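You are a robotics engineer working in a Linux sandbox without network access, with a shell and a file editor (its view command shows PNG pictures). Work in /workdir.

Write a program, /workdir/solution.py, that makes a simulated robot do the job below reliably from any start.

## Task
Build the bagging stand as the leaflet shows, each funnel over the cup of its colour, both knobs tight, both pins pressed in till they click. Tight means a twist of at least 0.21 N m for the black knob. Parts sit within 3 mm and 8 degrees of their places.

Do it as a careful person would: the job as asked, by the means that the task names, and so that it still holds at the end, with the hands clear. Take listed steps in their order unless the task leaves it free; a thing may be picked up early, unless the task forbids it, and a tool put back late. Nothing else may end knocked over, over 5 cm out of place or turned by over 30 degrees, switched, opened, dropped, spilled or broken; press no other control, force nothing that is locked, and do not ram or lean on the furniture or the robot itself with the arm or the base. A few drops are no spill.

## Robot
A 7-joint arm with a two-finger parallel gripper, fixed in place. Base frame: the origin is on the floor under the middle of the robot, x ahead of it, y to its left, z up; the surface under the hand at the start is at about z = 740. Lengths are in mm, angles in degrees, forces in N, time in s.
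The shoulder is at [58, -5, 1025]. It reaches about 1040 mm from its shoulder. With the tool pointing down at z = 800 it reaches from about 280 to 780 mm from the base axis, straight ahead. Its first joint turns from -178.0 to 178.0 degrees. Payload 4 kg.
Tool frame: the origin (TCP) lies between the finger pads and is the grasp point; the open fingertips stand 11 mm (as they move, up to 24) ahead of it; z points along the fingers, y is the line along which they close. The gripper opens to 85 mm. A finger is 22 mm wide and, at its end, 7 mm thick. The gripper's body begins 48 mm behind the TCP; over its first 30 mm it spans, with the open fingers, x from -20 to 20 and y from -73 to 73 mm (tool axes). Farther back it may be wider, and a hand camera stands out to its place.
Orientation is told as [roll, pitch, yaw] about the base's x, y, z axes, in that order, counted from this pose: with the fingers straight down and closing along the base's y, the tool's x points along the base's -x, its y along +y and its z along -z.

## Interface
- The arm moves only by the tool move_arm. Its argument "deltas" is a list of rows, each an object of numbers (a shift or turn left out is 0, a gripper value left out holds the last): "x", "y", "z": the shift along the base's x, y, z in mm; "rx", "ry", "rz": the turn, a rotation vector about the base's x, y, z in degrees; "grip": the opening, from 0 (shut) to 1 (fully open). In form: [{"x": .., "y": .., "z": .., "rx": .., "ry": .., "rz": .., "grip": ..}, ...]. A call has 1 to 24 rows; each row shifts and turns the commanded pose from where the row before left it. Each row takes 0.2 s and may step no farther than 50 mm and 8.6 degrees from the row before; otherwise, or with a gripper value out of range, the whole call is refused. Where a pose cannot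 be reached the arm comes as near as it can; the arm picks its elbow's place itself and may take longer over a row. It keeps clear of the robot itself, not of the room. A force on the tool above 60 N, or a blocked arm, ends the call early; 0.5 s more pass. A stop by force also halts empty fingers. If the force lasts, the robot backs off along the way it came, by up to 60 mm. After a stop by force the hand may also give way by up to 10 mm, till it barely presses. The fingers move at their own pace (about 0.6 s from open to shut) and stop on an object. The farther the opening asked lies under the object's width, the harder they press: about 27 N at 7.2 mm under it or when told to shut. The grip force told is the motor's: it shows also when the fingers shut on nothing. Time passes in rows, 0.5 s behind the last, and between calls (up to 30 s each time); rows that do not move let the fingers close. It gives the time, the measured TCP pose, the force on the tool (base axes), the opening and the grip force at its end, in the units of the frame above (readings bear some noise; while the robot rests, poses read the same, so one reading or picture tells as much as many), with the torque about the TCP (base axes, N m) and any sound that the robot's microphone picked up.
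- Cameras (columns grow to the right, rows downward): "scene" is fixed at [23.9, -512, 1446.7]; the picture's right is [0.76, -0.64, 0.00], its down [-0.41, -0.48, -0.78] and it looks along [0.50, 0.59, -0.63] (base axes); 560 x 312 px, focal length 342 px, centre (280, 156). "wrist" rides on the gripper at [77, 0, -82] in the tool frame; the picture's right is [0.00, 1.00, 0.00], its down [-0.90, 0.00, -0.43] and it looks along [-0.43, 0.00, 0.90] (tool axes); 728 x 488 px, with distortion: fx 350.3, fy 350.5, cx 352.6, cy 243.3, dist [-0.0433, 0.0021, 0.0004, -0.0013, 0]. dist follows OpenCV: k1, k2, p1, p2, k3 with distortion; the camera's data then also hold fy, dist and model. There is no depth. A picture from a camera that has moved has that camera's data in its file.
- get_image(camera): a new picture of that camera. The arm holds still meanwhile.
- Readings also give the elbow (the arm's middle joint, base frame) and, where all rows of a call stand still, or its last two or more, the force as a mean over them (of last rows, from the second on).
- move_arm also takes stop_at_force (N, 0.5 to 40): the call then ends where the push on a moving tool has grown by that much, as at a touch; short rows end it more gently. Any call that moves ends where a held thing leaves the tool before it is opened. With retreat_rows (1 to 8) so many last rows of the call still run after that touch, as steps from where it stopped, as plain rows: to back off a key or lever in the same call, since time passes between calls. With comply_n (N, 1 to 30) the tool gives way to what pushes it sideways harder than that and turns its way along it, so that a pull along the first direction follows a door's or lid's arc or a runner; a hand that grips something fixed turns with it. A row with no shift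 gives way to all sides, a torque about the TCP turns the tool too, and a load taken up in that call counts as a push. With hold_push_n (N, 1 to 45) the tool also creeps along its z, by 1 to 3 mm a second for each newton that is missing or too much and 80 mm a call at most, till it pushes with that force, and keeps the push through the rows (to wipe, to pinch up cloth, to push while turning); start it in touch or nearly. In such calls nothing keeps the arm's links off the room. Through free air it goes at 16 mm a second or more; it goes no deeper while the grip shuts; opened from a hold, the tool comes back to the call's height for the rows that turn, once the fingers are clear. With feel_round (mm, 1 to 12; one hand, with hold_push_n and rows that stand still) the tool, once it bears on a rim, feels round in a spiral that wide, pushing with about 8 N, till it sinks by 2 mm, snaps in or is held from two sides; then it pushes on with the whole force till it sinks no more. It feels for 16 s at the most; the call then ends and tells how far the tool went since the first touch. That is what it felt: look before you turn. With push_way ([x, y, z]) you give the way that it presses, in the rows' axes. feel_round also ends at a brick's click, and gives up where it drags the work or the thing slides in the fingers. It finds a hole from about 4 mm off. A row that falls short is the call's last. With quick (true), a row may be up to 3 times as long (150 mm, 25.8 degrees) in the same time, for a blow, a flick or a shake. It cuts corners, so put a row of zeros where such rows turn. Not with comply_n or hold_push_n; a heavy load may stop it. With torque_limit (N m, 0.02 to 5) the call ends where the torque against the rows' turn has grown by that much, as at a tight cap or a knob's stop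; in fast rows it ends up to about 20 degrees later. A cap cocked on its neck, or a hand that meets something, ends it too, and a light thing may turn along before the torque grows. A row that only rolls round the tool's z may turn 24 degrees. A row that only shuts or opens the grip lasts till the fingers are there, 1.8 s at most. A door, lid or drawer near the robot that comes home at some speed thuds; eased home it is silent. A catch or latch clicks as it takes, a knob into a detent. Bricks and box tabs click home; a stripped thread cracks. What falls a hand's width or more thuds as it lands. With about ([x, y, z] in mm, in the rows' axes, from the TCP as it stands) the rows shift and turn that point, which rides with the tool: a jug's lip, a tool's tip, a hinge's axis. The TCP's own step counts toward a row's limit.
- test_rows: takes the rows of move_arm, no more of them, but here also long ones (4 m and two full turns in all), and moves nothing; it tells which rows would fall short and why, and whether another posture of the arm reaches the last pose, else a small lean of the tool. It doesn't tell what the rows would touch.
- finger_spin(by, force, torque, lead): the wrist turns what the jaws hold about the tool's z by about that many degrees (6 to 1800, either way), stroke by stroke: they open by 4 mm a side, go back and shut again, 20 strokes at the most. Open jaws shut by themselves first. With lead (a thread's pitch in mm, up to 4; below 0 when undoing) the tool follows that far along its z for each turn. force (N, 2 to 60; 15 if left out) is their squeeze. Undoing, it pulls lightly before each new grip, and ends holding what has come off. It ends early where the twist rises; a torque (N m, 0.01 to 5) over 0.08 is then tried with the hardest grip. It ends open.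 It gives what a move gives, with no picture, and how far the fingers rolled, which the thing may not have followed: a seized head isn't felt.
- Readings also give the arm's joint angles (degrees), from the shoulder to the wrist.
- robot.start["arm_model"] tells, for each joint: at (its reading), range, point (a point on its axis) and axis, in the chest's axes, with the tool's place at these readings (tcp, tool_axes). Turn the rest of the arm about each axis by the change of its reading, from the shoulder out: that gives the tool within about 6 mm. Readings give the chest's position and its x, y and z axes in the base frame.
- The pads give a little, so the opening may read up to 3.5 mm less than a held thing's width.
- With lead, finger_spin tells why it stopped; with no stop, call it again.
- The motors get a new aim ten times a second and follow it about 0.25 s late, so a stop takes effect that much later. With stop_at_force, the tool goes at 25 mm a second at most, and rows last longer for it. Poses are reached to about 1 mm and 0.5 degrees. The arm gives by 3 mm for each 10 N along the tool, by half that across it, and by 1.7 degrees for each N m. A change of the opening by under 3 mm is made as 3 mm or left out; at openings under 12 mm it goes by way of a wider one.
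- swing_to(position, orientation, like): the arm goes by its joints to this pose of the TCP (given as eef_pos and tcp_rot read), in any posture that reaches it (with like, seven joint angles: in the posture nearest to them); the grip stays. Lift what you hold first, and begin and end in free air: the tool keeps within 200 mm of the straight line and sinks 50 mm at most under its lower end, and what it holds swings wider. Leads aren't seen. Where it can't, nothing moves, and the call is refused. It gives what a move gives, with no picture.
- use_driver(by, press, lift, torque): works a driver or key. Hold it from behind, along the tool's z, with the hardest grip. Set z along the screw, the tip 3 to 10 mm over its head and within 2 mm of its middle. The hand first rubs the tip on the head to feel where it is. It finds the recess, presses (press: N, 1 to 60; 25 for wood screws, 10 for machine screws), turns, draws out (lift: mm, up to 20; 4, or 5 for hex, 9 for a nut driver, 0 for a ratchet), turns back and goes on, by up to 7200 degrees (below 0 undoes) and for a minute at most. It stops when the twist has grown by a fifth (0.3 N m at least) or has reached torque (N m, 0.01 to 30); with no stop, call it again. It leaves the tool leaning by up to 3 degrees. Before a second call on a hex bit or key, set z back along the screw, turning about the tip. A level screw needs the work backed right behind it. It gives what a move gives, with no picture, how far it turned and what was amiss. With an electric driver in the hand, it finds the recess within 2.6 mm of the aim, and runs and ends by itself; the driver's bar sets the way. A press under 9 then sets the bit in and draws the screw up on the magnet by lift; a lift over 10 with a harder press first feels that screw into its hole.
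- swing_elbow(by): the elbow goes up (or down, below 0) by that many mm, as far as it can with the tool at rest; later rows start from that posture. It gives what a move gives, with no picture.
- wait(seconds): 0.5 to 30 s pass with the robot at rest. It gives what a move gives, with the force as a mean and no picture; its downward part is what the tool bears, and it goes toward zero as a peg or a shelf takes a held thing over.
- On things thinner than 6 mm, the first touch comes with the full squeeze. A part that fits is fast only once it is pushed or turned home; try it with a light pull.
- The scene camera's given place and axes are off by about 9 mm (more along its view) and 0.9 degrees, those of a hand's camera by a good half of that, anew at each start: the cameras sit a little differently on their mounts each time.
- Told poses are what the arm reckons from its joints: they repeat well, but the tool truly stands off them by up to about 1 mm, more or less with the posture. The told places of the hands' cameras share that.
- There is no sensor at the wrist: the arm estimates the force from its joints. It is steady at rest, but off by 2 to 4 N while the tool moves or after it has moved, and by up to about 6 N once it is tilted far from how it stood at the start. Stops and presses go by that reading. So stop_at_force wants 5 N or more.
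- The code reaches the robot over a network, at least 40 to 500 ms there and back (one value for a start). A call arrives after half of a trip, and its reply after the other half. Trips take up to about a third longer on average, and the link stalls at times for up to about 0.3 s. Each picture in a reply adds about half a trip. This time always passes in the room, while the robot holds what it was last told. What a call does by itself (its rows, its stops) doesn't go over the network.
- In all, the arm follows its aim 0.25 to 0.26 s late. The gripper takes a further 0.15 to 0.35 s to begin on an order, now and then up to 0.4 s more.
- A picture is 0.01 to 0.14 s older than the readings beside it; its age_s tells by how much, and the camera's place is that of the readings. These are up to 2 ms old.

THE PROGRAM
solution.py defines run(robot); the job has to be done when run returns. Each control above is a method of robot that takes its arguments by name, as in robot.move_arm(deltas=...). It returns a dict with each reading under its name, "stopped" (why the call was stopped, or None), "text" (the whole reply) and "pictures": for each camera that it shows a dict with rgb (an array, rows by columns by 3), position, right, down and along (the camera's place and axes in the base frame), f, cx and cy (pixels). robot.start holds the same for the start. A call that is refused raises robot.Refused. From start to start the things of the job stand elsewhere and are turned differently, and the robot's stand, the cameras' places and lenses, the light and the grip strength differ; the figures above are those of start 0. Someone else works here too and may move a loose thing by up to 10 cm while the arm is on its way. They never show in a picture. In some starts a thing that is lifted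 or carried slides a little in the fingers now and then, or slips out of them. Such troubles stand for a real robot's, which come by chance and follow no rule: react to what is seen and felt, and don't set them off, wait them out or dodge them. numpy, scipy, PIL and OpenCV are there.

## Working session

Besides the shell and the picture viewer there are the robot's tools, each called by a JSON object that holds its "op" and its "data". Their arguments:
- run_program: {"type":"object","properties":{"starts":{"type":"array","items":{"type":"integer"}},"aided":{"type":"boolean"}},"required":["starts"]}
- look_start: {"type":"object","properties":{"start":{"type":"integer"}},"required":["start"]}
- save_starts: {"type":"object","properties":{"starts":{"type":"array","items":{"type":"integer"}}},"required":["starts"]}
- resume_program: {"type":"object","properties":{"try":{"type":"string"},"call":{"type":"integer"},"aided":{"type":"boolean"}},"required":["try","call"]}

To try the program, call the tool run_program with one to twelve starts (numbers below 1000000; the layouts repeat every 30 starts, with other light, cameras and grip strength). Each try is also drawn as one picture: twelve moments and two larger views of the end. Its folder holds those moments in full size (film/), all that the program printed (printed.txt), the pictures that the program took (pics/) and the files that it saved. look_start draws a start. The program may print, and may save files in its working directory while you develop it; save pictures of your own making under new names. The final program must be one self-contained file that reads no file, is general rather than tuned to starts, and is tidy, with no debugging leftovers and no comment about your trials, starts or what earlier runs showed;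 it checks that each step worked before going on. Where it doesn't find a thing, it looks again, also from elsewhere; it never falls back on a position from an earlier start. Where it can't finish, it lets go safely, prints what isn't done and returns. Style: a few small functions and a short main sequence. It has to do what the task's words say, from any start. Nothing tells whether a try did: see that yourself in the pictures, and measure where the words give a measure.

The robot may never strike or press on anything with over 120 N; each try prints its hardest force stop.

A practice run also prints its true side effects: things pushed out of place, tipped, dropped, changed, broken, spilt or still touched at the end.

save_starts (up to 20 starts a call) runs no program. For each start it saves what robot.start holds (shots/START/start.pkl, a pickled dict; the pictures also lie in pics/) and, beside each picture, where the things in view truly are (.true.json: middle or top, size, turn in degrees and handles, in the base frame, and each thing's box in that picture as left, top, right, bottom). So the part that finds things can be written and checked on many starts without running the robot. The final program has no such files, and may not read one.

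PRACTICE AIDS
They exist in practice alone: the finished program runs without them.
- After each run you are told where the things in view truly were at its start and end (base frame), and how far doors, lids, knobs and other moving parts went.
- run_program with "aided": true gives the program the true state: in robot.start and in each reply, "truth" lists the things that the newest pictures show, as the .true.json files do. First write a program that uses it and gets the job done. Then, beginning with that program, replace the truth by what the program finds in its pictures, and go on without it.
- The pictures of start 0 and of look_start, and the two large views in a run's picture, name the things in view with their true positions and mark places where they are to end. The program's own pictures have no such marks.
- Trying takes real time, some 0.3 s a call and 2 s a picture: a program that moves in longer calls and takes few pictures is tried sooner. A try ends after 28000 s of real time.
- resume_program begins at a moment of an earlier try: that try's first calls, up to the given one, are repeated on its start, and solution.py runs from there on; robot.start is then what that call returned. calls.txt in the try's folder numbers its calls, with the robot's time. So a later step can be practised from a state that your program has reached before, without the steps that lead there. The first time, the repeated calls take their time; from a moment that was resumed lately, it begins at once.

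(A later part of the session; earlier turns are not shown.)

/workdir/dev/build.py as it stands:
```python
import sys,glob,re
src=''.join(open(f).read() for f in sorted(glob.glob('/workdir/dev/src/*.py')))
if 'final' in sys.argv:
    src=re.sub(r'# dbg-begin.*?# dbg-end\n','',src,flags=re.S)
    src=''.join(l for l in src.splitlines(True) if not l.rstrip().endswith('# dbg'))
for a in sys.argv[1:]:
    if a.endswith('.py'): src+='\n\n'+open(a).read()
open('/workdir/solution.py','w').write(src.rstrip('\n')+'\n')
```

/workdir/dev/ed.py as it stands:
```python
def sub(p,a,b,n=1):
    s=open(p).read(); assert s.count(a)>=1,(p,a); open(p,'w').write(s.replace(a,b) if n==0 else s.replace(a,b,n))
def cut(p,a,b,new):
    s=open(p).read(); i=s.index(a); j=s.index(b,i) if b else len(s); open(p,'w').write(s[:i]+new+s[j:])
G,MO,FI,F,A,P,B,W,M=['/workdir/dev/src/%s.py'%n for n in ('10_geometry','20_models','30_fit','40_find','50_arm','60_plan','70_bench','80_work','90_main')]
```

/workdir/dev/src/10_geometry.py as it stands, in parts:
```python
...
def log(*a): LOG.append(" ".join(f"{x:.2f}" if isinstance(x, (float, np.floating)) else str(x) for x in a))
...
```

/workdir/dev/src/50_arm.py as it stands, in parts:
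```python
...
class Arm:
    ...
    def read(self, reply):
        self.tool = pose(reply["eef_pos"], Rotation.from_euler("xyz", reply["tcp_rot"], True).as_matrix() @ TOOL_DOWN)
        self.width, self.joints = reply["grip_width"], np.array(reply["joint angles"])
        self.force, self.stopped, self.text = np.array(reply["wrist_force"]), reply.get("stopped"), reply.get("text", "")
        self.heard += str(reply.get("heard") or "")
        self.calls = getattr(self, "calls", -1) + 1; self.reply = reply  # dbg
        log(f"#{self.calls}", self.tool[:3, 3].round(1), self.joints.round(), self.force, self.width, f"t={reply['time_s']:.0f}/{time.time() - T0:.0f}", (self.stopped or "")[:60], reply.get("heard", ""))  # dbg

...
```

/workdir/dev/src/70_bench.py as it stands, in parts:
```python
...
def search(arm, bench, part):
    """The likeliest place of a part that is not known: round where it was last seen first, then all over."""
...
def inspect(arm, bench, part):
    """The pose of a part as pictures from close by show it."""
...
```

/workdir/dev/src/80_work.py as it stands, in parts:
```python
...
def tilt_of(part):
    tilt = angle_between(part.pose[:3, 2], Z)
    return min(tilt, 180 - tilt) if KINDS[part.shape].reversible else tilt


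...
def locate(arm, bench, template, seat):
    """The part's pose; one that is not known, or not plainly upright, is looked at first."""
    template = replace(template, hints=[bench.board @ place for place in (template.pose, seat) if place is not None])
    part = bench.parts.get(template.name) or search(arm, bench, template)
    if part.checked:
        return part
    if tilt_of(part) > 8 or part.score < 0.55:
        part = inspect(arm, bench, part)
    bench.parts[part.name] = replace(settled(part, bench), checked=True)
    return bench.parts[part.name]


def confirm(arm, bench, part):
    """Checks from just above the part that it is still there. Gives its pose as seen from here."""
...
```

{"op": "resume_program", "data": {"try": "030_start159", "call": 195, "aided": true}}

```text
start 159: the program ran to its end; ended at 658 s after 97 calls; force stops 0; side effects: none; picture: runs/033_start159/film.png
truly, at the start (base frame, mm): funnel bridge middle [360.0, 130.0, 765.0], turned -90.0 degrees; blue catch cup middle [490.0, 335.0, 777.0], turned -90.0 degrees; blue stand funnel middle [675.0, 447.0, 770.0], turned 122.0 degrees; yellow catch cup middle [580.0, 335.0, 777.0], turned -90.0 degrees; yellow stand funnel middle [376.0, 475.0, 779.0], turned -64.0 degrees; red catch cup middle [330.0, 343.0, 775.0], turned 82.0 degrees; red stand funnel middle [482.0, 470.0, 780.0], turned -124.0 degrees; spacer tube middle [654.0, 176.0, 757.0], turned -86.0 degrees; thick washer middle [634.0, -64.0, 744.0], turned 124.0 degrees; spacer tube middle [750.0, -215.0, 775.0], turned -71.0 degrees; thick washer middle [669.0, -173.0, 744.0], turned -124.0 degrees; bag pad middle [350.0, -130.0, 762.0], turned -90.0 degrees; brass keeper bar middle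 [424.0, -149.0, 755.0], turned 161.0 degrees; black knob middle [544.0, -76.0, 758.0], turned 73.0 degrees; black knob middle [452.0, -237.0, 758.0], turned -31.0 degrees; bag pin middle [590.0, -158.0, 777.0], turned -90.0 degrees
truly, at the end (base frame, mm): funnel bridge middle [557.0, 131.0, 839.0], turned -90.0 degrees; blue catch cup middle [557.0, 202.0, 779.0], turned -61.0 degrees; blue stand funnel middle [675.0, 447.0, 770.0], turned 122.0 degrees; yellow catch cup middle [558.0, 131.0, 779.0], turned -104.0 degrees; yellow stand funnel middle [376.0, 475.0, 779.0], turned -64.0 degrees; red catch cup middle [558.0, 59.0, 779.0], turned 83.0 degrees; red stand funnel middle [482.0, 470.0, 780.0], turned -124.0 degrees; spacer tube middle [558.0, 7.0, 800.0], turned 52.0 degrees; thick washer middle [557.0, 255.0, 847.0], turned -23.0 degrees; spacer tube middle [557.0, 255.0, 800.0], turned -23.0 degrees; thick washer middle [557.0, 7.0, 847.0], turned -108.0 degrees; bag pad middle [350.0, -130.0, 762.0], turned -90.0 degrees; brass keeper bar middle [424.0, -149.0, 755.0], turned 161.0 degrees; black knob middle [557.0, 255.0, 867.0], turned -121.0 degrees; stand base middle [515.0, 131.0, 806.0], turned -90.0 degrees; bagging stand work board middle [460.0, 130.0, 755.0], turned -90.0 degrees
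```

```bash
cd /workdir; grep -vE "^#|^swung|^board|^straighten" runs/033*/log.txt | sed -E 's/ +/ /g; s/([0-9]\.[0-9])[0-9]/\1/g' | cut -c1-120
```

```text
=== state8 at call 195 time 419.0 real 1
overturn left knob 0.0
good 19 32
plan 5.4 90.0
confirm left knob 0.7 [ 1.0 -1.0 -0.0] 0.1 | truth [ 0.5 -0. -0.9] tilt 0
held 0.7 [-0.7 0.0 1.3] [-0.0 0.8 -0.0] | truth [-0.3 1.3 -0.8] tilt 90
set down at -3.2
inspected 0.6 [-100.7 7.0 39.6] 90.4 | truth [ 0.9 0.8 -0.6] tilt 90
overturn left knob 90.4
plan 9.2 155.0
confirm left knob 0.7 [ 0.1 0.0 -0.0] 1.4 | truth [ 0.8 0.8 -0.5] tilt 90
held 0.7 [-1.2 0.1 0.9] [-0.0 0.3 0.0] | truth [-0.2 0.8 0.2] tilt 156
set down at -3.0
search left knob 3 0.7 [-103.2 8.8 34.8]
inspected 0.6 [-103.1 9.0 35.6] 177.8 | truth [ 0.9 0.4 -2.6] tilt 180
plan left knob False 11.0 46 leans 55.0 37.7
confirm left knob 0.6 [ 0.4 1.1 -0.1] 1.4 | truth [ 0.5 -0.7 -0.9] tilt 180
held 0.6 [-0.9 0.1 1.6] [-0.0 -1. -0.0] | truth [ 0.2 1.3 -0.6] tilt 89
set down at -3.2
inspected 0.6 [-101.1 11.1 40.1] 88.3 | truth [ 0.8 0.4 -1. ] tilt 90
plan left knob False 6.6 46 leans 45.3 45.0
confirm left knob 0.7 [ 0.3 0.6 -0.0] 1.6 | truth [ 0.5 -0.3 -1. ] tilt 90
held 0.7 [-1.1 0.1 1.3] [ 0.0 -0.0 -0.3] | truth [ 0.4 1. -0.3] tilt 1
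set down at -2.7
plan left knob True 0.4 46 leans 0.0 0.0
confirm left knob 0.7 [-1.1 1.3 -0.0] 0.1 | truth [ 1. 0.1 -0.9] tilt 0
held 0.7 [-0.7 0.1 1.5] [ 0. 1.1 -0. ] | truth [1.3 0.1 0.3] tilt 0
knob touches at 6.4
```

```bash
cd /workdir; python - <<'E'
exec(open('/workdir/dev/ed.py').read())
cut(W,'''    part = bench.parts.get(template.name) or search''','''    bench.parts[part.name] = replace(settled''','''    part = bench.parts.get(template.name)
    if part and part.checked:
        return part
    if not part or tilt_of(part) > 8 or part.score < 0.55:
        part = inspect(arm, bench, part or search(arm, bench, template))
''')
E
echo 'dict(fast=True)' > options.txt; python dev/build.py
cat > dev/brief.sh <<'E'
#!/bin/bash
# troubles and weak fits of a run number
for r in /workdir/runs/$1_*; do echo "== $(basename $r) $(grep -c '^straighten' $r/log.txt) swings $(grep -c REFUSED $r/log.txt) refused, $(tail -1 $r/log.txt | grep -o 't=[0-9/]*')"; grep -E "^TROUBLE|^search|^held 0\.[0-3]|^confirm.* 0\.[0-3][0-9] \[|^seated.* 0\.[0-4][0-9] \[|^inspected 0\.[0-3]|^inspected *$" $r/log.txt | sed -E 's/ +/ /g; s/([0-9]\.[0-9])[0-9]\]/\1]/g; s/stopped on the way.*left the tool.*/slip/' | cut -c1-110 | uniq -c | sed -E 's/^ +1 //' | head -${2:-14}; done
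E
chmod +x dev/brief.sh
```

```text
(no output)
```

{"op": "run_program", "data": {"starts": [155,161,162,163], "aided": true}}

```text
start 155: the program ran to its end; ended at 803 s after 474 calls; force stops 0; side effects: none; picture: runs/034_start155/film.png
truly, at the start (base frame, mm): funnel bridge middle [269.0, 311.0, 765.0], turned -45.0 degrees; blue catch cup middle [83.0, 447.0, 775.0], turned -76.0 degrees; blue stand funnel middle [243.0, 730.0, 770.0], turned 166.0 degrees; yellow catch cup middle [279.0, 612.0, 777.0], turned -45.0 degrees; yellow stand funnel middle [18.0, 630.0, 761.0], turned 140.0 degrees; red catch cup middle [117.0, 680.0, 775.0], turned 19.0 degrees; red stand funnel middle [19.0, 549.0, 779.0], turned -98.0 degrees; spacer tube middle [634.0, 328.0, 775.0], turned 29.0 degrees; thick washer middle [523.0, 297.0, 753.0], turned -45.0 degrees; spacer tube middle [602.0, 367.0, 775.0], turned 146.0 degrees; thick washer middle [663.0, 202.0, 753.0], turned -136.0 degrees; bag pad middle [445.0, 120.0, 762.0], turned -45.0 degrees; brass keeper bar middle [622.0, 146.0, 755.0], turned -176.0 degrees; black knob middle [574.0, 256.0, 758.0], turned -85.0 degrees; black knob middle [491.0, 189.0, 758.0], turned 158.0 degrees; bag pin middle [666.0, 239.0, 777.0], turned -45.0 degrees
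truly, at the end (base frame, mm): funnel bridge middle [409.0, 452.0, 839.0], turned -45.0 degrees; blue catch cup middle [358.0, 502.0, 779.0], turned -61.0 degrees; blue stand funnel middle [357.0, 504.0, 853.0], turned -179.0 degrees; yellow catch cup middle [409.0, 451.0, 779.0], turned 103.0 degrees; yellow stand funnel middle [409.0, 453.0, 853.0], turned 94.0 degrees; red catch cup middle [460.0, 401.0, 779.0], turned 32.0 degrees; red stand funnel middle [460.0, 401.0, 853.0], turned -130.0 degrees; spacer tube middle [497.0, 364.0, 800.0], turned 43.0 degrees; thick washer middle [321.0, 539.0, 847.0], turned -77.0 degrees; spacer tube middle [321.0, 539.0, 800.0], turned 175.0 degrees; bag pad middle [348.0, 392.0, 770.0], turned -45.0 degrees; brass keeper bar middle [305.0, 432.0, 782.0], turned 135.0 degrees; black knob middle [321.0, 539.0, 867.0], turned -154.0 degrees; bag pin middle [317.0, 444.0, 779.0], turned -15.0 degrees; bag pin middle [294.0, 422.0, 779.0], turned 1.0 degrees; bagging stand work board middle [340.0, 382.0, 755.0], turned -45.0 degrees
stopped on the way: stopped in row 8: the held thing left the tool; the commanded pose is now the measured one; trying again
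stopped on the way: stopped in row 12: the held thing left the tool; the commanded pose is now the measured one; trying again
the near pin is not where it was; trying again
the near pin is not home; trying again
The stand is built.

start 161: the program ran to its end; ended at 842 s after 438 calls; force stops 0; side effects: none; picture: runs/034_start161/film.png
truly, at the start (base frame, mm): funnel bridge middle [269.0, 382.0, 765.0], turned -45.0 degrees; blue catch cup middle [131.0, 408.0, 770.0], turned 82.0 degrees; blue stand funnel middle [237.0, 845.0, 770.0], turned 172.0 degrees; yellow catch cup middle [279.0, 682.0, 777.0], turned -45.0 degrees; yellow stand funnel middle [117.0, 506.0, 779.0], turned -114.0 degrees; red catch cup middle [-39.0, 663.0, 760.0], turned 51.0 degrees; red stand funnel middle [129.0, 723.0, 780.0], turned -117.0 degrees; spacer tube middle [535.0, 375.0, 784.0], turned -29.0 degrees; thick washer middle [654.0, 421.0, 744.0], turned -177.0 degrees; spacer tube middle [721.0, 344.0, 775.0], turned 44.0 degrees; thick washer middle [601.0, 357.0, 753.0], turned 81.0 degrees; bag pad middle [445.0, 191.0, 762.0], turned -45.0 degrees; brass keeper bar middle [293.0, 252.0, 752.0], turned 98.0 degrees; black knob middle [675.0, 245.0, 752.0], turned -131.0 degrees; black knob middle [530.0, 191.0, 758.0], turned 69.0 degrees; bag pin middle [635.0, 341.0, 777.0], turned -45.0 degrees
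truly, at the end (base frame, mm): funnel bridge middle [409.0, 522.0, 839.0], turned -45.0 degrees; blue catch cup middle [357.0, 573.0, 779.0], turned 65.0 degrees; blue stand funnel middle [357.0, 573.0, 853.0], turned -169.0 degrees; yellow catch cup middle [409.0, 522.0, 779.0], turned -62.0 degrees; yellow stand funnel middle [409.0, 521.0, 853.0], turned -115.0 degrees; red catch cup middle [460.0, 471.0, 779.0], turned -63.0 degrees; red stand funnel middle [460.0, 471.0, 853.0], turned -116.0 degrees; spacer tube middle [496.0, 434.0, 800.0], turned -60.0 degrees; thick washer middle [496.0, 434.0, 847.0], turned -163.0 degrees; spacer tube middle [321.0, 609.0, 800.0], turned 76.0 degrees; thick washer middle [321.0, 610.0, 847.0], turned 114.0 degrees; bag pad middle [347.0, 461.0, 770.0], turned -45.0 degrees; brass keeper bar middle [304.0, 502.0, 782.0], turned -45.0 degrees; black knob middle [321.0, 609.0, 867.0], turned -115.0 degrees; black knob middle [496.0, 434.0, 867.0], turned -6.0 degrees; bag pin middle [316.0, 514.0, 779.0], turned -15.0 degrees
stopped on the way: stopped in row 5: the held thing left the tool; the commanded pose is now the measured one; trying again
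The stand is built.

start 162: the program ran to its end; ended at 960 s after 431 calls; force stops 0; side effects: none; picture: runs/034_start162/film.png
truly, at the start (base frame, mm): funnel bridge middle [269.0, 311.0, 765.0], turned -45.0 degrees; blue catch cup middle [89.0, 443.0, 775.0], turned -145.0 degrees; blue stand funnel middle [258.0, 711.0, 770.0], turned -178.0 degrees; yellow catch cup middle [111.0, 745.0, 760.0], turned -141.0 degrees; yellow stand funnel middle [93.0, 614.0, 780.0], turned -26.0 degrees; red catch cup middle [152.0, 484.0, 777.0], turned -45.0 degrees; red stand funnel middle [18.0, 489.0, 779.0], turned -45.0 degrees; spacer tube middle [702.0, 332.0, 775.0], turned -33.0 degrees; thick washer middle [540.0, 279.0, 753.0], turned 165.0 degrees; spacer tube middle [637.0, 308.0, 784.0], turned 3.0 degrees; thick washer middle [598.0, 235.0, 753.0], turned -38.0 degrees; bag pad middle [445.0, 120.0, 762.0], turned -45.0 degrees; brass keeper bar middle [561.0, 124.0, 755.0], turned -54.0 degrees; black knob middle [743.0, 428.0, 749.0], turned -101.0 degrees; black knob middle [618.0, 189.0, 758.0], turned 2.0 degrees; bag pin middle [635.0, 270.0, 777.0], turned -45.0 degrees
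truly, at the end (base frame, mm): funnel bridge middle [409.0, 452.0, 839.0], turned -45.0 degrees; blue catch cup middle [358.0, 503.0, 779.0], turned -130.0 degrees; blue stand funnel middle [359.0, 502.0, 853.0], turned -156.0 degrees; yellow catch cup middle [409.0, 451.0, 779.0], turned -28.0 degrees; yellow stand funnel middle [409.0, 452.0, 853.0], turned -28.0 degrees; red catch cup middle [459.0, 401.0, 779.0], turned -17.0 degrees; red stand funnel middle [460.0, 401.0, 853.0], turned -57.0 degrees; thick washer middle [321.0, 539.0, 847.0], turned -114.0 degrees; spacer tube middle [497.0, 364.0, 800.0], turned 5.0 degrees; bag pad middle [347.0, 391.0, 770.0], turned -45.0 degrees; brass keeper bar middle [305.0, 434.0, 782.0], turned -45.0 degrees; black knob middle [496.0, 363.0, 867.0], turned -158.0 degrees; black knob middle [321.0, 539.0, 867.0], turned -52.0 degrees; bag pin middle [317.0, 445.0, 779.0], turned -15.0 degrees; bag pin middle [294.0, 422.0, 779.0], turned 45.0 degrees; bagging stand work board middle [340.0, 382.0, 755.0], turned -45.0 degrees
stopped on the way: stopped in row 12: the held thing left the tool; the commanded pose is now the measured one; trying again
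The stand is built.

start 163: the program ran to its end; ended at 618 s after 156 calls; force stops 0; side effects: none; picture: runs/034_start163/film.png
truly, at the start (base frame, mm): funnel bridge middle [360.0, 130.0, 765.0], turned -90.0 degrees; blue catch cup middle [490.0, 335.0, 777.0], turned -90.0 degrees; blue stand funnel middle [573.0, 480.0, 779.0], turned -104.0 degrees; yellow catch cup middle [652.0, 477.0, 766.0], turned 24.0 degrees; yellow stand funnel middle [347.0, 529.0, 761.0], turned -143.0 degrees; red catch cup middle [319.0, 377.0, 775.0], turned 49.0 degrees; red stand funnel middle [416.0, 520.0, 761.0], turned 130.0 degrees; spacer tube middle [693.0, -109.0, 775.0], turned -151.0 degrees; thick washer middle [595.0, -244.0, 750.0], turned -162.0 degrees; spacer tube middle [810.0, -142.0, 775.0], turned 64.0 degrees; thick washer middle [616.0, -127.0, 753.0], turned 168.0 degrees; bag pad middle [350.0, -130.0, 762.0], turned -90.0 degrees; brass keeper bar middle [463.0, -67.0, 755.0], turned 53.0 degrees; black knob middle [545.0, -214.0, 758.0], turned 167.0 degrees; black knob middle [470.0, -129.0, 758.0], turned -44.0 degrees; bag pin middle [590.0, -158.0, 777.0], turned -90.0 degrees
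truly, at the end (base frame, mm): funnel bridge middle [558.0, 130.0, 839.0], turned -90.0 degrees; blue catch cup middle [558.0, 202.0, 779.0], turned -72.0 degrees; blue stand funnel middle [573.0, 480.0, 779.0], turned -105.0 degrees; yellow catch cup middle [558.0, 130.0, 779.0], turned 20.0 degrees; yellow stand funnel middle [347.0, 529.0, 761.0], turned -143.0 degrees; red catch cup middle [558.0, 58.0, 779.0], turned 56.0 degrees; red stand funnel middle [416.0, 520.0, 761.0], turned 130.0 degrees; spacer tube middle [557.0, 253.0, 800.0], turned -105.0 degrees; thick washer middle [595.0, -244.0, 750.0], turned -162.0 degrees; spacer tube middle [557.0, 5.0, 800.0], turned 75.0 degrees; thick washer middle [558.0, 254.0, 847.0], turned 178.0 degrees; bag pad middle [350.0, -130.0, 762.0], turned -90.0 degrees; brass keeper bar middle [463.0, -67.0, 755.0], turned 53.0 degrees; black knob middle [545.0, -214.0, 758.0], turned 167.0 degrees; black knob middle [470.0, -129.0, 758.0], turned -44.0 degrees; bag pin middle [590.0, -158.0, 777.0], turned -90.0 degrees
found no way to take the right washer; trying again
found no way to take the right washer; trying again
found no way to take the right washer; trying again
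found no way to take the right washer; trying again
found no way to take the right washer; trying again
found no way to take the right washer; trying again
found no way to take the right washer; trying again
found no way to take the right washer; trying again
found no way to take the right washer; trying again
found no way to take the right washer; trying again
Stopped: the right washer could not be fitted. Not fitted: right washer, left knob, right knob, blue funnel, yellow funnel, red funnel, far pin, near pin, pad, keeper.
```

```bash
cd /workdir; dev/brief.sh 034
```

```text
== 034_start155 6 swings 2 refused, t=803/1968
TROUBLE slip
search yellow cup 3 0.63 [-198.85 118.47 35.9]
seated? right washer 0.44 [-0.41 -0.22 -0.0] 0.02 | truth [ 0.1 -0.1 -0.6] tilt 0
TROUBLE slip
search red funnel 3 0.55 [-82.01 1.04 46.7]
confirm near pin 0.35 [-0.15 -0.55 -0.0] 0.96 | truth [-0.9 -1. 0. ] tilt 0
TROUBLE the near pin is not where it was 
search near pin 3 0.48 [331.89 129.99 34.2]
TROUBLE the near pin is not home 
search near pin 3 0.50 [-59.07 -3.73 45.0]
== 034_start161 9 swings 1 refused, t=842/2036
inspected 0.37 [191.66 84.63 45.3] 0.04 | truth [0.7 1. 1.2] tilt 0
TROUBLE slip
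search near pin 3 0.49 [331.75 130. 37.9]
== 034_start162 8 swings 0 refused, t=960/2418
TROUBLE slip
search left tube 3 0.75 [ 89.73 193.08 21.7]
== 034_start163 1 swings 0 refused, t=618/1891
inspected 0.38 [454.49 154.12 8.6] 81.10 | truth [-19.3 81.5 1.6] tilt 44
     10 TROUBLE found no way to take the right washer 
```

```bash
cd /workdir; wc -l dev/src/*.py; ls runs | tail -20
```

```text
  197 dev/src/10_geometry.py
   88 dev/src/20_models.py
  154 dev/src/30_fit.py
  328 dev/src/40_find.py
  280 dev/src/50_arm.py
  213 dev/src/60_plan.py
  168 dev/src/70_bench.py
  407 dev/src/80_work.py
   59 dev/src/90_main.py
 1894 total
027_start122
027_start130
027_start134
027_start138
028_start134
029_start151
029_start154
029_start166
029_start170
030_start153
030_start156
030_start158
030_start159
031_start159
032_start159
033_start159
034_start155
034_start161
034_start162
034_start163
```

```bash
cd /workdir; cat dev/src/10_geometry.py dev/src/20_models.py
```

```text
"""Builds the bagging stand of the leaflet. Lengths are in mm, angles in degrees."""
import itertools
from contextlib import suppress
from dataclasses import dataclass, field, replace
from functools import cached_property, lru_cache

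import cv2
import numpy as np
from numpy.linalg import inv, norm
from scipy import ndimage
from scipy.spatial.transform import Rotation
# dbg-begin
import os, pickle, time, traceback
np.set_printoptions(precision=2, suppress=True, linewidth=200)
LOG, SHOTS, VERBOSE = [], {}, False
def log(*a): LOG.append(" ".join(f"{x:.2f}" if isinstance(x, (float, np.floating)) else str(x) for x in a))
# dbg-end

# ---------------------------------------------------------------- geometry

X, Y, Z = np.eye(3)
TOOL_DOWN = np.diag([-1.0, 1.0, -1.0])


def unit(v):
    return v / (norm(v, axis=-1, keepdims=True) + 1e-12)


def wrap(angle):
    return (angle + 180) % 360 - 180


def turn(rotation_vector):
    return cv2.Rodrigues(np.radians(np.array(rotation_vector, float)))[0]


def turn_of(rotation):
    return Rotation.from_matrix(rotation).as_rotvec(degrees=True)


def angle_between(a, b):
    return np.degrees(np.arctan2(norm(np.cross(a, b)), np.dot(a, b)))


def turn_onto(a, b):
    """The shortest rotation that takes direction a to direction b."""
    axis = np.cross(a, b)
    if norm(axis) < 1e-9:
        axis = np.cross(a, X if abs(a[0]) < 0.9 else Y)
    return turn(unit(axis) * angle_between(a, b))


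def pose(place=(0, 0, 0), rotation=np.eye(3)):
    matrix = np.eye(4)
    matrix[:3, :3], matrix[:3, 3] = rotation, place
    return matrix


def nudge(six):
    return pose(six[:3], turn(six[3:]))


def apply(frame, points):
    return np.asarray(points, float) @ frame[:3, :3].T + frame[:3, 3]


def apply_to_edges(frame, edges):
    return np.c_[apply(frame, edges[:, :3]), edges[:, 3:] @ frame[:3, :3].T]


def ring(radius, height, count):
    """Points on a level circle and their tangents."""
    angles = (np.arange(count) + 0.5) * 2 * np.pi / count
    out = np.c_[np.cos(angles), np.sin(angles), np.zeros(count)]
    return np.c_[radius * out + height * Z, -out[:, 1], out[:, 0], out[:, 2]]


def stroke(a, b, spacing):
    """Points on a straight edge and their tangents."""
    count = int(np.clip(norm(b - a) / spacing, 1, 24))
    share = (np.arange(count)[:, None] + 0.5) / count
    return np.c_[a + share * (b - a), np.tile(unit(b - a), (count, 1))]


class Lathe:
    """A solid of revolution about z, from the (radius, height) corners of its section."""
    CELL = 0.1

    def __init__(self, *section):
        self.section = np.array(section, float)
        radius, height = self.section.max(0)
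        self.section[:, 1] -= height / 2
        self.half = np.array([radius, radius, height / 2])
        self.span = self.half[1:] + 4
        solid = np.zeros((int(2 * self.span[1] / self.CELL) + 2, int(self.span[0] / self.CELL) + 2), np.uint8)
        cv2.fillPoly(solid, [np.round((self.section + [0, self.span[1]]) / self.CELL).astype(np.int32)], 1)
        self.table = self.CELL * (ndimage.distance_transform_edt(1 - solid) - ndimage.distance_transform_edt(solid))
        rings = [ring(r, z, int(np.clip(2.2 * r, 10, 48))) for r, z in self.section if r > 0]
        self.rims = np.vstack(rings)
        self.hull = self.rims[:, :3]

    def distance(self, points):
        r, z = np.hypot(points[..., 0], points[..., 1]), points[..., 2]
        r_in, z_in = np.minimum(r, self.span[0]), np.clip(z, -self.span[1], self.span[1])
        near = self.table[((z_in + self.span[1]) / self.CELL + 0.5).astype(int), (r_in / self.CELL + 0.5).astype(int)]
        return near + np.hypot(r - r_in, z - z_in)

    def edges(self, eye):
        """Its rims, and the lines where its flanks turn away from the eye."""
        found = [self.rims]
        for (r1, z1), (r2, z2) in zip(self.section, self.section[1:]):
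            if z2 - z1 > 3:
                cosine = (r1 + (r2 - r1) / (z2 - z1) * (eye[2] - z1)) / (np.hypot(*eye[:2]) + 1e-9)
                for side in (-1, 1) if abs(cosine) < 1 else ():
                    angle = np.arctan2(eye[1], eye[0]) + side * np.arccos(cosine)
                    out = np.array([np.cos(angle), np.sin(angle), 0])
                    found.append(stroke(r1 * out + z1 * Z, r2 * out + z2 * Z, 2.5))
        return np.vstack(found)


class Block:
    """A box about the origin, with (x, y, radius) bores along z."""

    def __init__(self, size, bores=(), lines=()):
        self.half, self.bores = np.array(size) / 2, bores
        self.hull = np.array(list(itertools.product((-1, 1), repeat=3))) * self.half
        pairs = [(a, b) for a, b in itertools.combinations(self.hull, 2) if np.count_nonzero(a - b) == 1]
        rims = [stroke(np.array(a, float), np.array(b, float), 2.5) for a, b in [*pairs, *lines]]
        for (x, y, radius), side in itertools.product(bores, (-1, 1)):
            rims.append(ring(radius, side * self.half[2], int(np.clip(2.2 * radius, 16, 32))) + [x, y, 0, 0, 0, 0])
        self.rims = np.vstack(rims)

    def distance(self, points):
        over = abs(points) - self.half
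        gap = norm(np.maximum(over, 0), axis=-1) + np.minimum(over.max(-1), 0)
        for x, y, radius in self.bores:
            gap = np.maximum(gap, radius - np.hypot(points[..., 0] - x, points[..., 1] - y))
        return gap

    def edges(self, eye):
        return self.rims


@dataclass(eq=False)
class Thing:
    name: str
    shape: object
    pose: np.ndarray
    colour: str = ""
    score: float = 0.0
    checked: bool = False   # whether its pose is known well enough to take it
    hints: tuple = ()       # poses in which it may well be found

    @property
    def place(self):
        return self.pose[:3, 3]

    @property
    def corners(self):
        return apply(self.pose, self.shape.hull)

    @cached_property
    def bounds(self):
        return self.corners.min(0), self.corners.max(0)

    def moved(self, frame):
        return replace(self, pose=frame @ self.pose)

    def local(self, points):
        return (points - self.place) @ self.pose[:3, :3]

    def distance(self, points):
        return self.shape.distance(self.local(points))

    def hides(self, points, eye):
        """Which of the points lie behind this thing, seen from the eye."""
        start = self.local(points)
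        way = self.local(eye) - start
        cuts = (np.array([-1, 1])[:, None, None] * self.shape.half - start) / (way + 1e-9)
        enter, leave = np.maximum(cuts.min(0).max(1), 0), np.minimum(cuts.max(0).min(1), 1)
        hidden = leave > enter
        if hidden.any():
            along = np.linspace(enter[hidden], leave[hidden], 32)[..., None]
            hidden[hidden] = (self.shape.distance(start[hidden] + along * way[hidden]) < -0.25).any(0)
        return hidden


def box(name, low, high, bores=()):
    low, high = np.array(low, float), np.array(high, float)
    middle = (low + high) / 2
    return Thing(name, Block(abs(high - low), [(x - middle[0], y - middle[1], r) for x, y, r in bores]), pose(middle))


def standing(name, shape, x, y, z):
    return Thing(name, shape, pose((x, y, z + shape.half[2])))


# ---------------------------------------------------------------- the kit and the hand
# The board's frame lies on the table under the board's middle: x to the robot's right, y away from it.

TABLE_Z = 740
BOARD_TOP, BASE_TOP, ROD_TOP = 9, 25, 123
ROW_Y, SEAT_X, ROD_X = 97, (-72, 0, 72), (-124, 124)
PIN_X, PIN_Y = -60, (27, -5)

CUP = Lathe((0, 0), (20.5, 0), (20.5, 52), (18.5, 52), (18.5, 2), (0, 2))
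FUNNEL = Lathe((10.7, 0), (12, 0), (13, 2), (13, 20), (18, 20), (18, 23), (14, 23), (28, 46), (28, 60),
               (25.7, 60), (25.7, 46), (10.7, 23))
TUBE = Lathe((4.7, 0), (9, 0), (9, 70), (4.7, 70))
WASHER = Lathe((4.7, 0), (11, 0), (11, 8), (4.7, 8))
KNOB = Lathe((4.3, 0), (9, 0), (9, 6), (14.8, 6), (14.8, 18), (4.3, 18))
PIN = Lathe((0, 0), (3, 0), (3, 48), (1, 52), (0, 52))
ROD = Lathe((0, 0), (4, 0), (4, ROD_TOP - BASE_TOP - 1.5), (2.8, ROD_TOP - BASE_TOP), (0, ROD_TOP - BASE_TOP))
BRIDGE = Block((276, 48, 8), [(x, 0, 13.7) for x in SEAT_X] + [(x, 0, 4.7) for x in ROD_X])
PAD = Block((150, 56, 11), [(-60, y, 3.8) for y in (-16, 16)], [((-45, -28, 5.5), (-45, 28, 5.5))])
KEEPER = Block((54, 18, 12), [(x, 0, 3.8) for x in (-16, 16)])

TABLE = box("table", (-2000, -2000, -100), (2000, 2000, 0))
BOARD = box("board", (-370, -160, 0), (370, 160, BOARD_TOP))
BASE = box("base", (-142, -27, BOARD_TOP), (142, 137, BASE_TOP),
           [(x, ROW_Y, 21.3) for x in SEAT_X] + [(PIN_X, y, 3.2) for y in PIN_Y])
RODS = [standing("rod", ROD, x, ROW_Y, BASE_TOP) for x in ROD_X]
RACKS = [box("rack", (-322, -90, BOARD_TOP), (-278, 150, 31), [(-300, y, 13.7) for y in (-60, 30, 120)]),
         box("rack", (-233, -90, BOARD_TOP), (-177, 150, 17), [(-205, y, 21.3) for y in (-60, 30, 120)]),
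         box("rack", (275, 120, BOARD_TOP), (345, 140, 24.5), [(x, 130, 3.8) for x in (288, 332)])]
PEGS = [standing("peg", Lathe((0, 0), (radius, 0), (radius, height), (0, height)), x, y, BOARD_TOP)
        for radius, height, places in ((3.8, 20, [(190, 130), (245, 130)]), (3.8, 4, [(190, 70), (245, 70)]),
                                       (3.6, 6, [(310, 75), (310, 13)]), (2.7, 6, [(220, 6), (220, -26)]))
        for x, y in places]
CLEATS = ([box("cleat", (x - 5, -130, BOARD_TOP), (x + 5, -70, 21)) for x in (-36, 36)]
          + [box("cleat", (x - 5, -143, BOARD_TOP), (x + 5, -77, 17)) for x in (210, 300)]
          + [box("cleat", (x - 4, -104, BOARD_TOP), (x + 4, -96, 27)) for x in ROD_X]
          + [box("rack", (-233, -90, BOARD_TOP), (-177, 150, 11))])
LANDMARKS = [BOARD, BASE, *RODS, *RACKS, *PEGS]
NEXT_BENCH = [box("neighbour", (450, 20, 0), (900, 330, 35)), box("neighbour", (450, 280, 0), (900, 500, 270))]

# The leaflet's frame lies on the table under the middle of its lower edge; the sheet leans back from there.
LEAFLET_SLOPE = pose((0, 0, 2), turn(62 * X))
LEAFLET_GRID = ([((x, -140, 1), (x, 126, 1)) for x in (-203, -101.5, 0, 101.5, 203)]
                + [((-203, y, 1), (203, y, 1)) for y in (-140, -51, 37)])
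LEAFLET = Thing("leaflet", Block((420, 297, 2), lines=LEAFLET_GRID), LEAFLET_SLOPE @ pose((0, 148.5, -1)))
BEHIND_LEAFLET = Thing("leaflet", Block((420, 297, 200)), LEAFLET_SLOPE @ pose((0, 148.5, -102)))
FUNNELS_ON_LEAFLET = [apply(LEAFLET_SLOPE, ring(5, 0, 12)[:, :3] + (x, 62, 0)) for x in (127, 150, 173)]


CAMERA_AT = (77, 0, -82)
# The edges that the open fingers show to the hand camera, in the tool's frame.
FINGER_EDGES = np.vstack([stroke(np.multiply(a, (1, side, 1)), np.multiply(b, (1, side, 1)), 1.5) for side in (-1, 1)
                          for a, b in (((-11.2, 42.5, -19), (-11.2, 42.5, 7)), ((-7, 42.5, 11), (7, 42.5, 11)),
                                       ((11, 44.5, 11), (11, 48.5, 11)), ((11, 43.5, -21), (11, 43.5, 8)),
                                       ((11, 48.6, -13), (11, 48.6, 9)))])


def fingertip(width):
    """How far the fingertips stand ahead of the TCP at this opening."""
    return np.sqrt(57.5 ** 2 - (width / 2 - 5.5) ** 2) - 33


def link(a, b, breadth):
    """A finger link between two joints in the tool's y-z plane."""
    a, b = np.array([0, *a]), np.array([0, *b])
    along = unit(b - a)
    return Thing("hand", Block((breadth, 12, norm(b - a) + 10)), pose((a + b) / 2, np.c_[X, np.cross(along, X), along]))


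@lru_cache(maxsize=None)
def hand(width):
    """The gripper, its cameras and the wrist as boxes in the tool's frame."""
    face, tip = width / 2, fingertip(width)
    knuckle = (min(62.5, 56 + 0.14 * width), -63.5 - 0.27 * width)
    finger = [box("pad", (-11, face, tip - 37.5), (11, face + 7.5, tip)),
              box("hand", (-10, face + 7, tip - 42), (10, face + 13.5, tip - 6)),
              link((face + 7.5, tip - 44.5), (face + 25.5, tip - 51), 28),
              link((face + 7.5, tip - 44.5), (13, -77.5), 39),
              link((face + 25.5, tip - 51), knuckle, 36),
              link((30.6, -83.5), knuckle, 28)]
    body = [box("hand", (-18, -28, -80), (18, 28, -48)),
            box("hand", (-20, -42, -105), (20, 42, -70)),
            box("hand", (-56, -17, -122), (-30, 17, -82)),
            box("hand", (30, -47, -172), (82, 47, -132)),
            box("camera", (60, -18, -128), (102, 18, -82)),
            Thing("hand", Lathe((0, 0), (46, 0), (46, 160), (39, 200), (39, 255), (0, 255)), pose((0, 0, -227)))]
    return finger + [part.moved(pose(rotation=turn(180 * Z))) for part in finger] + body
```

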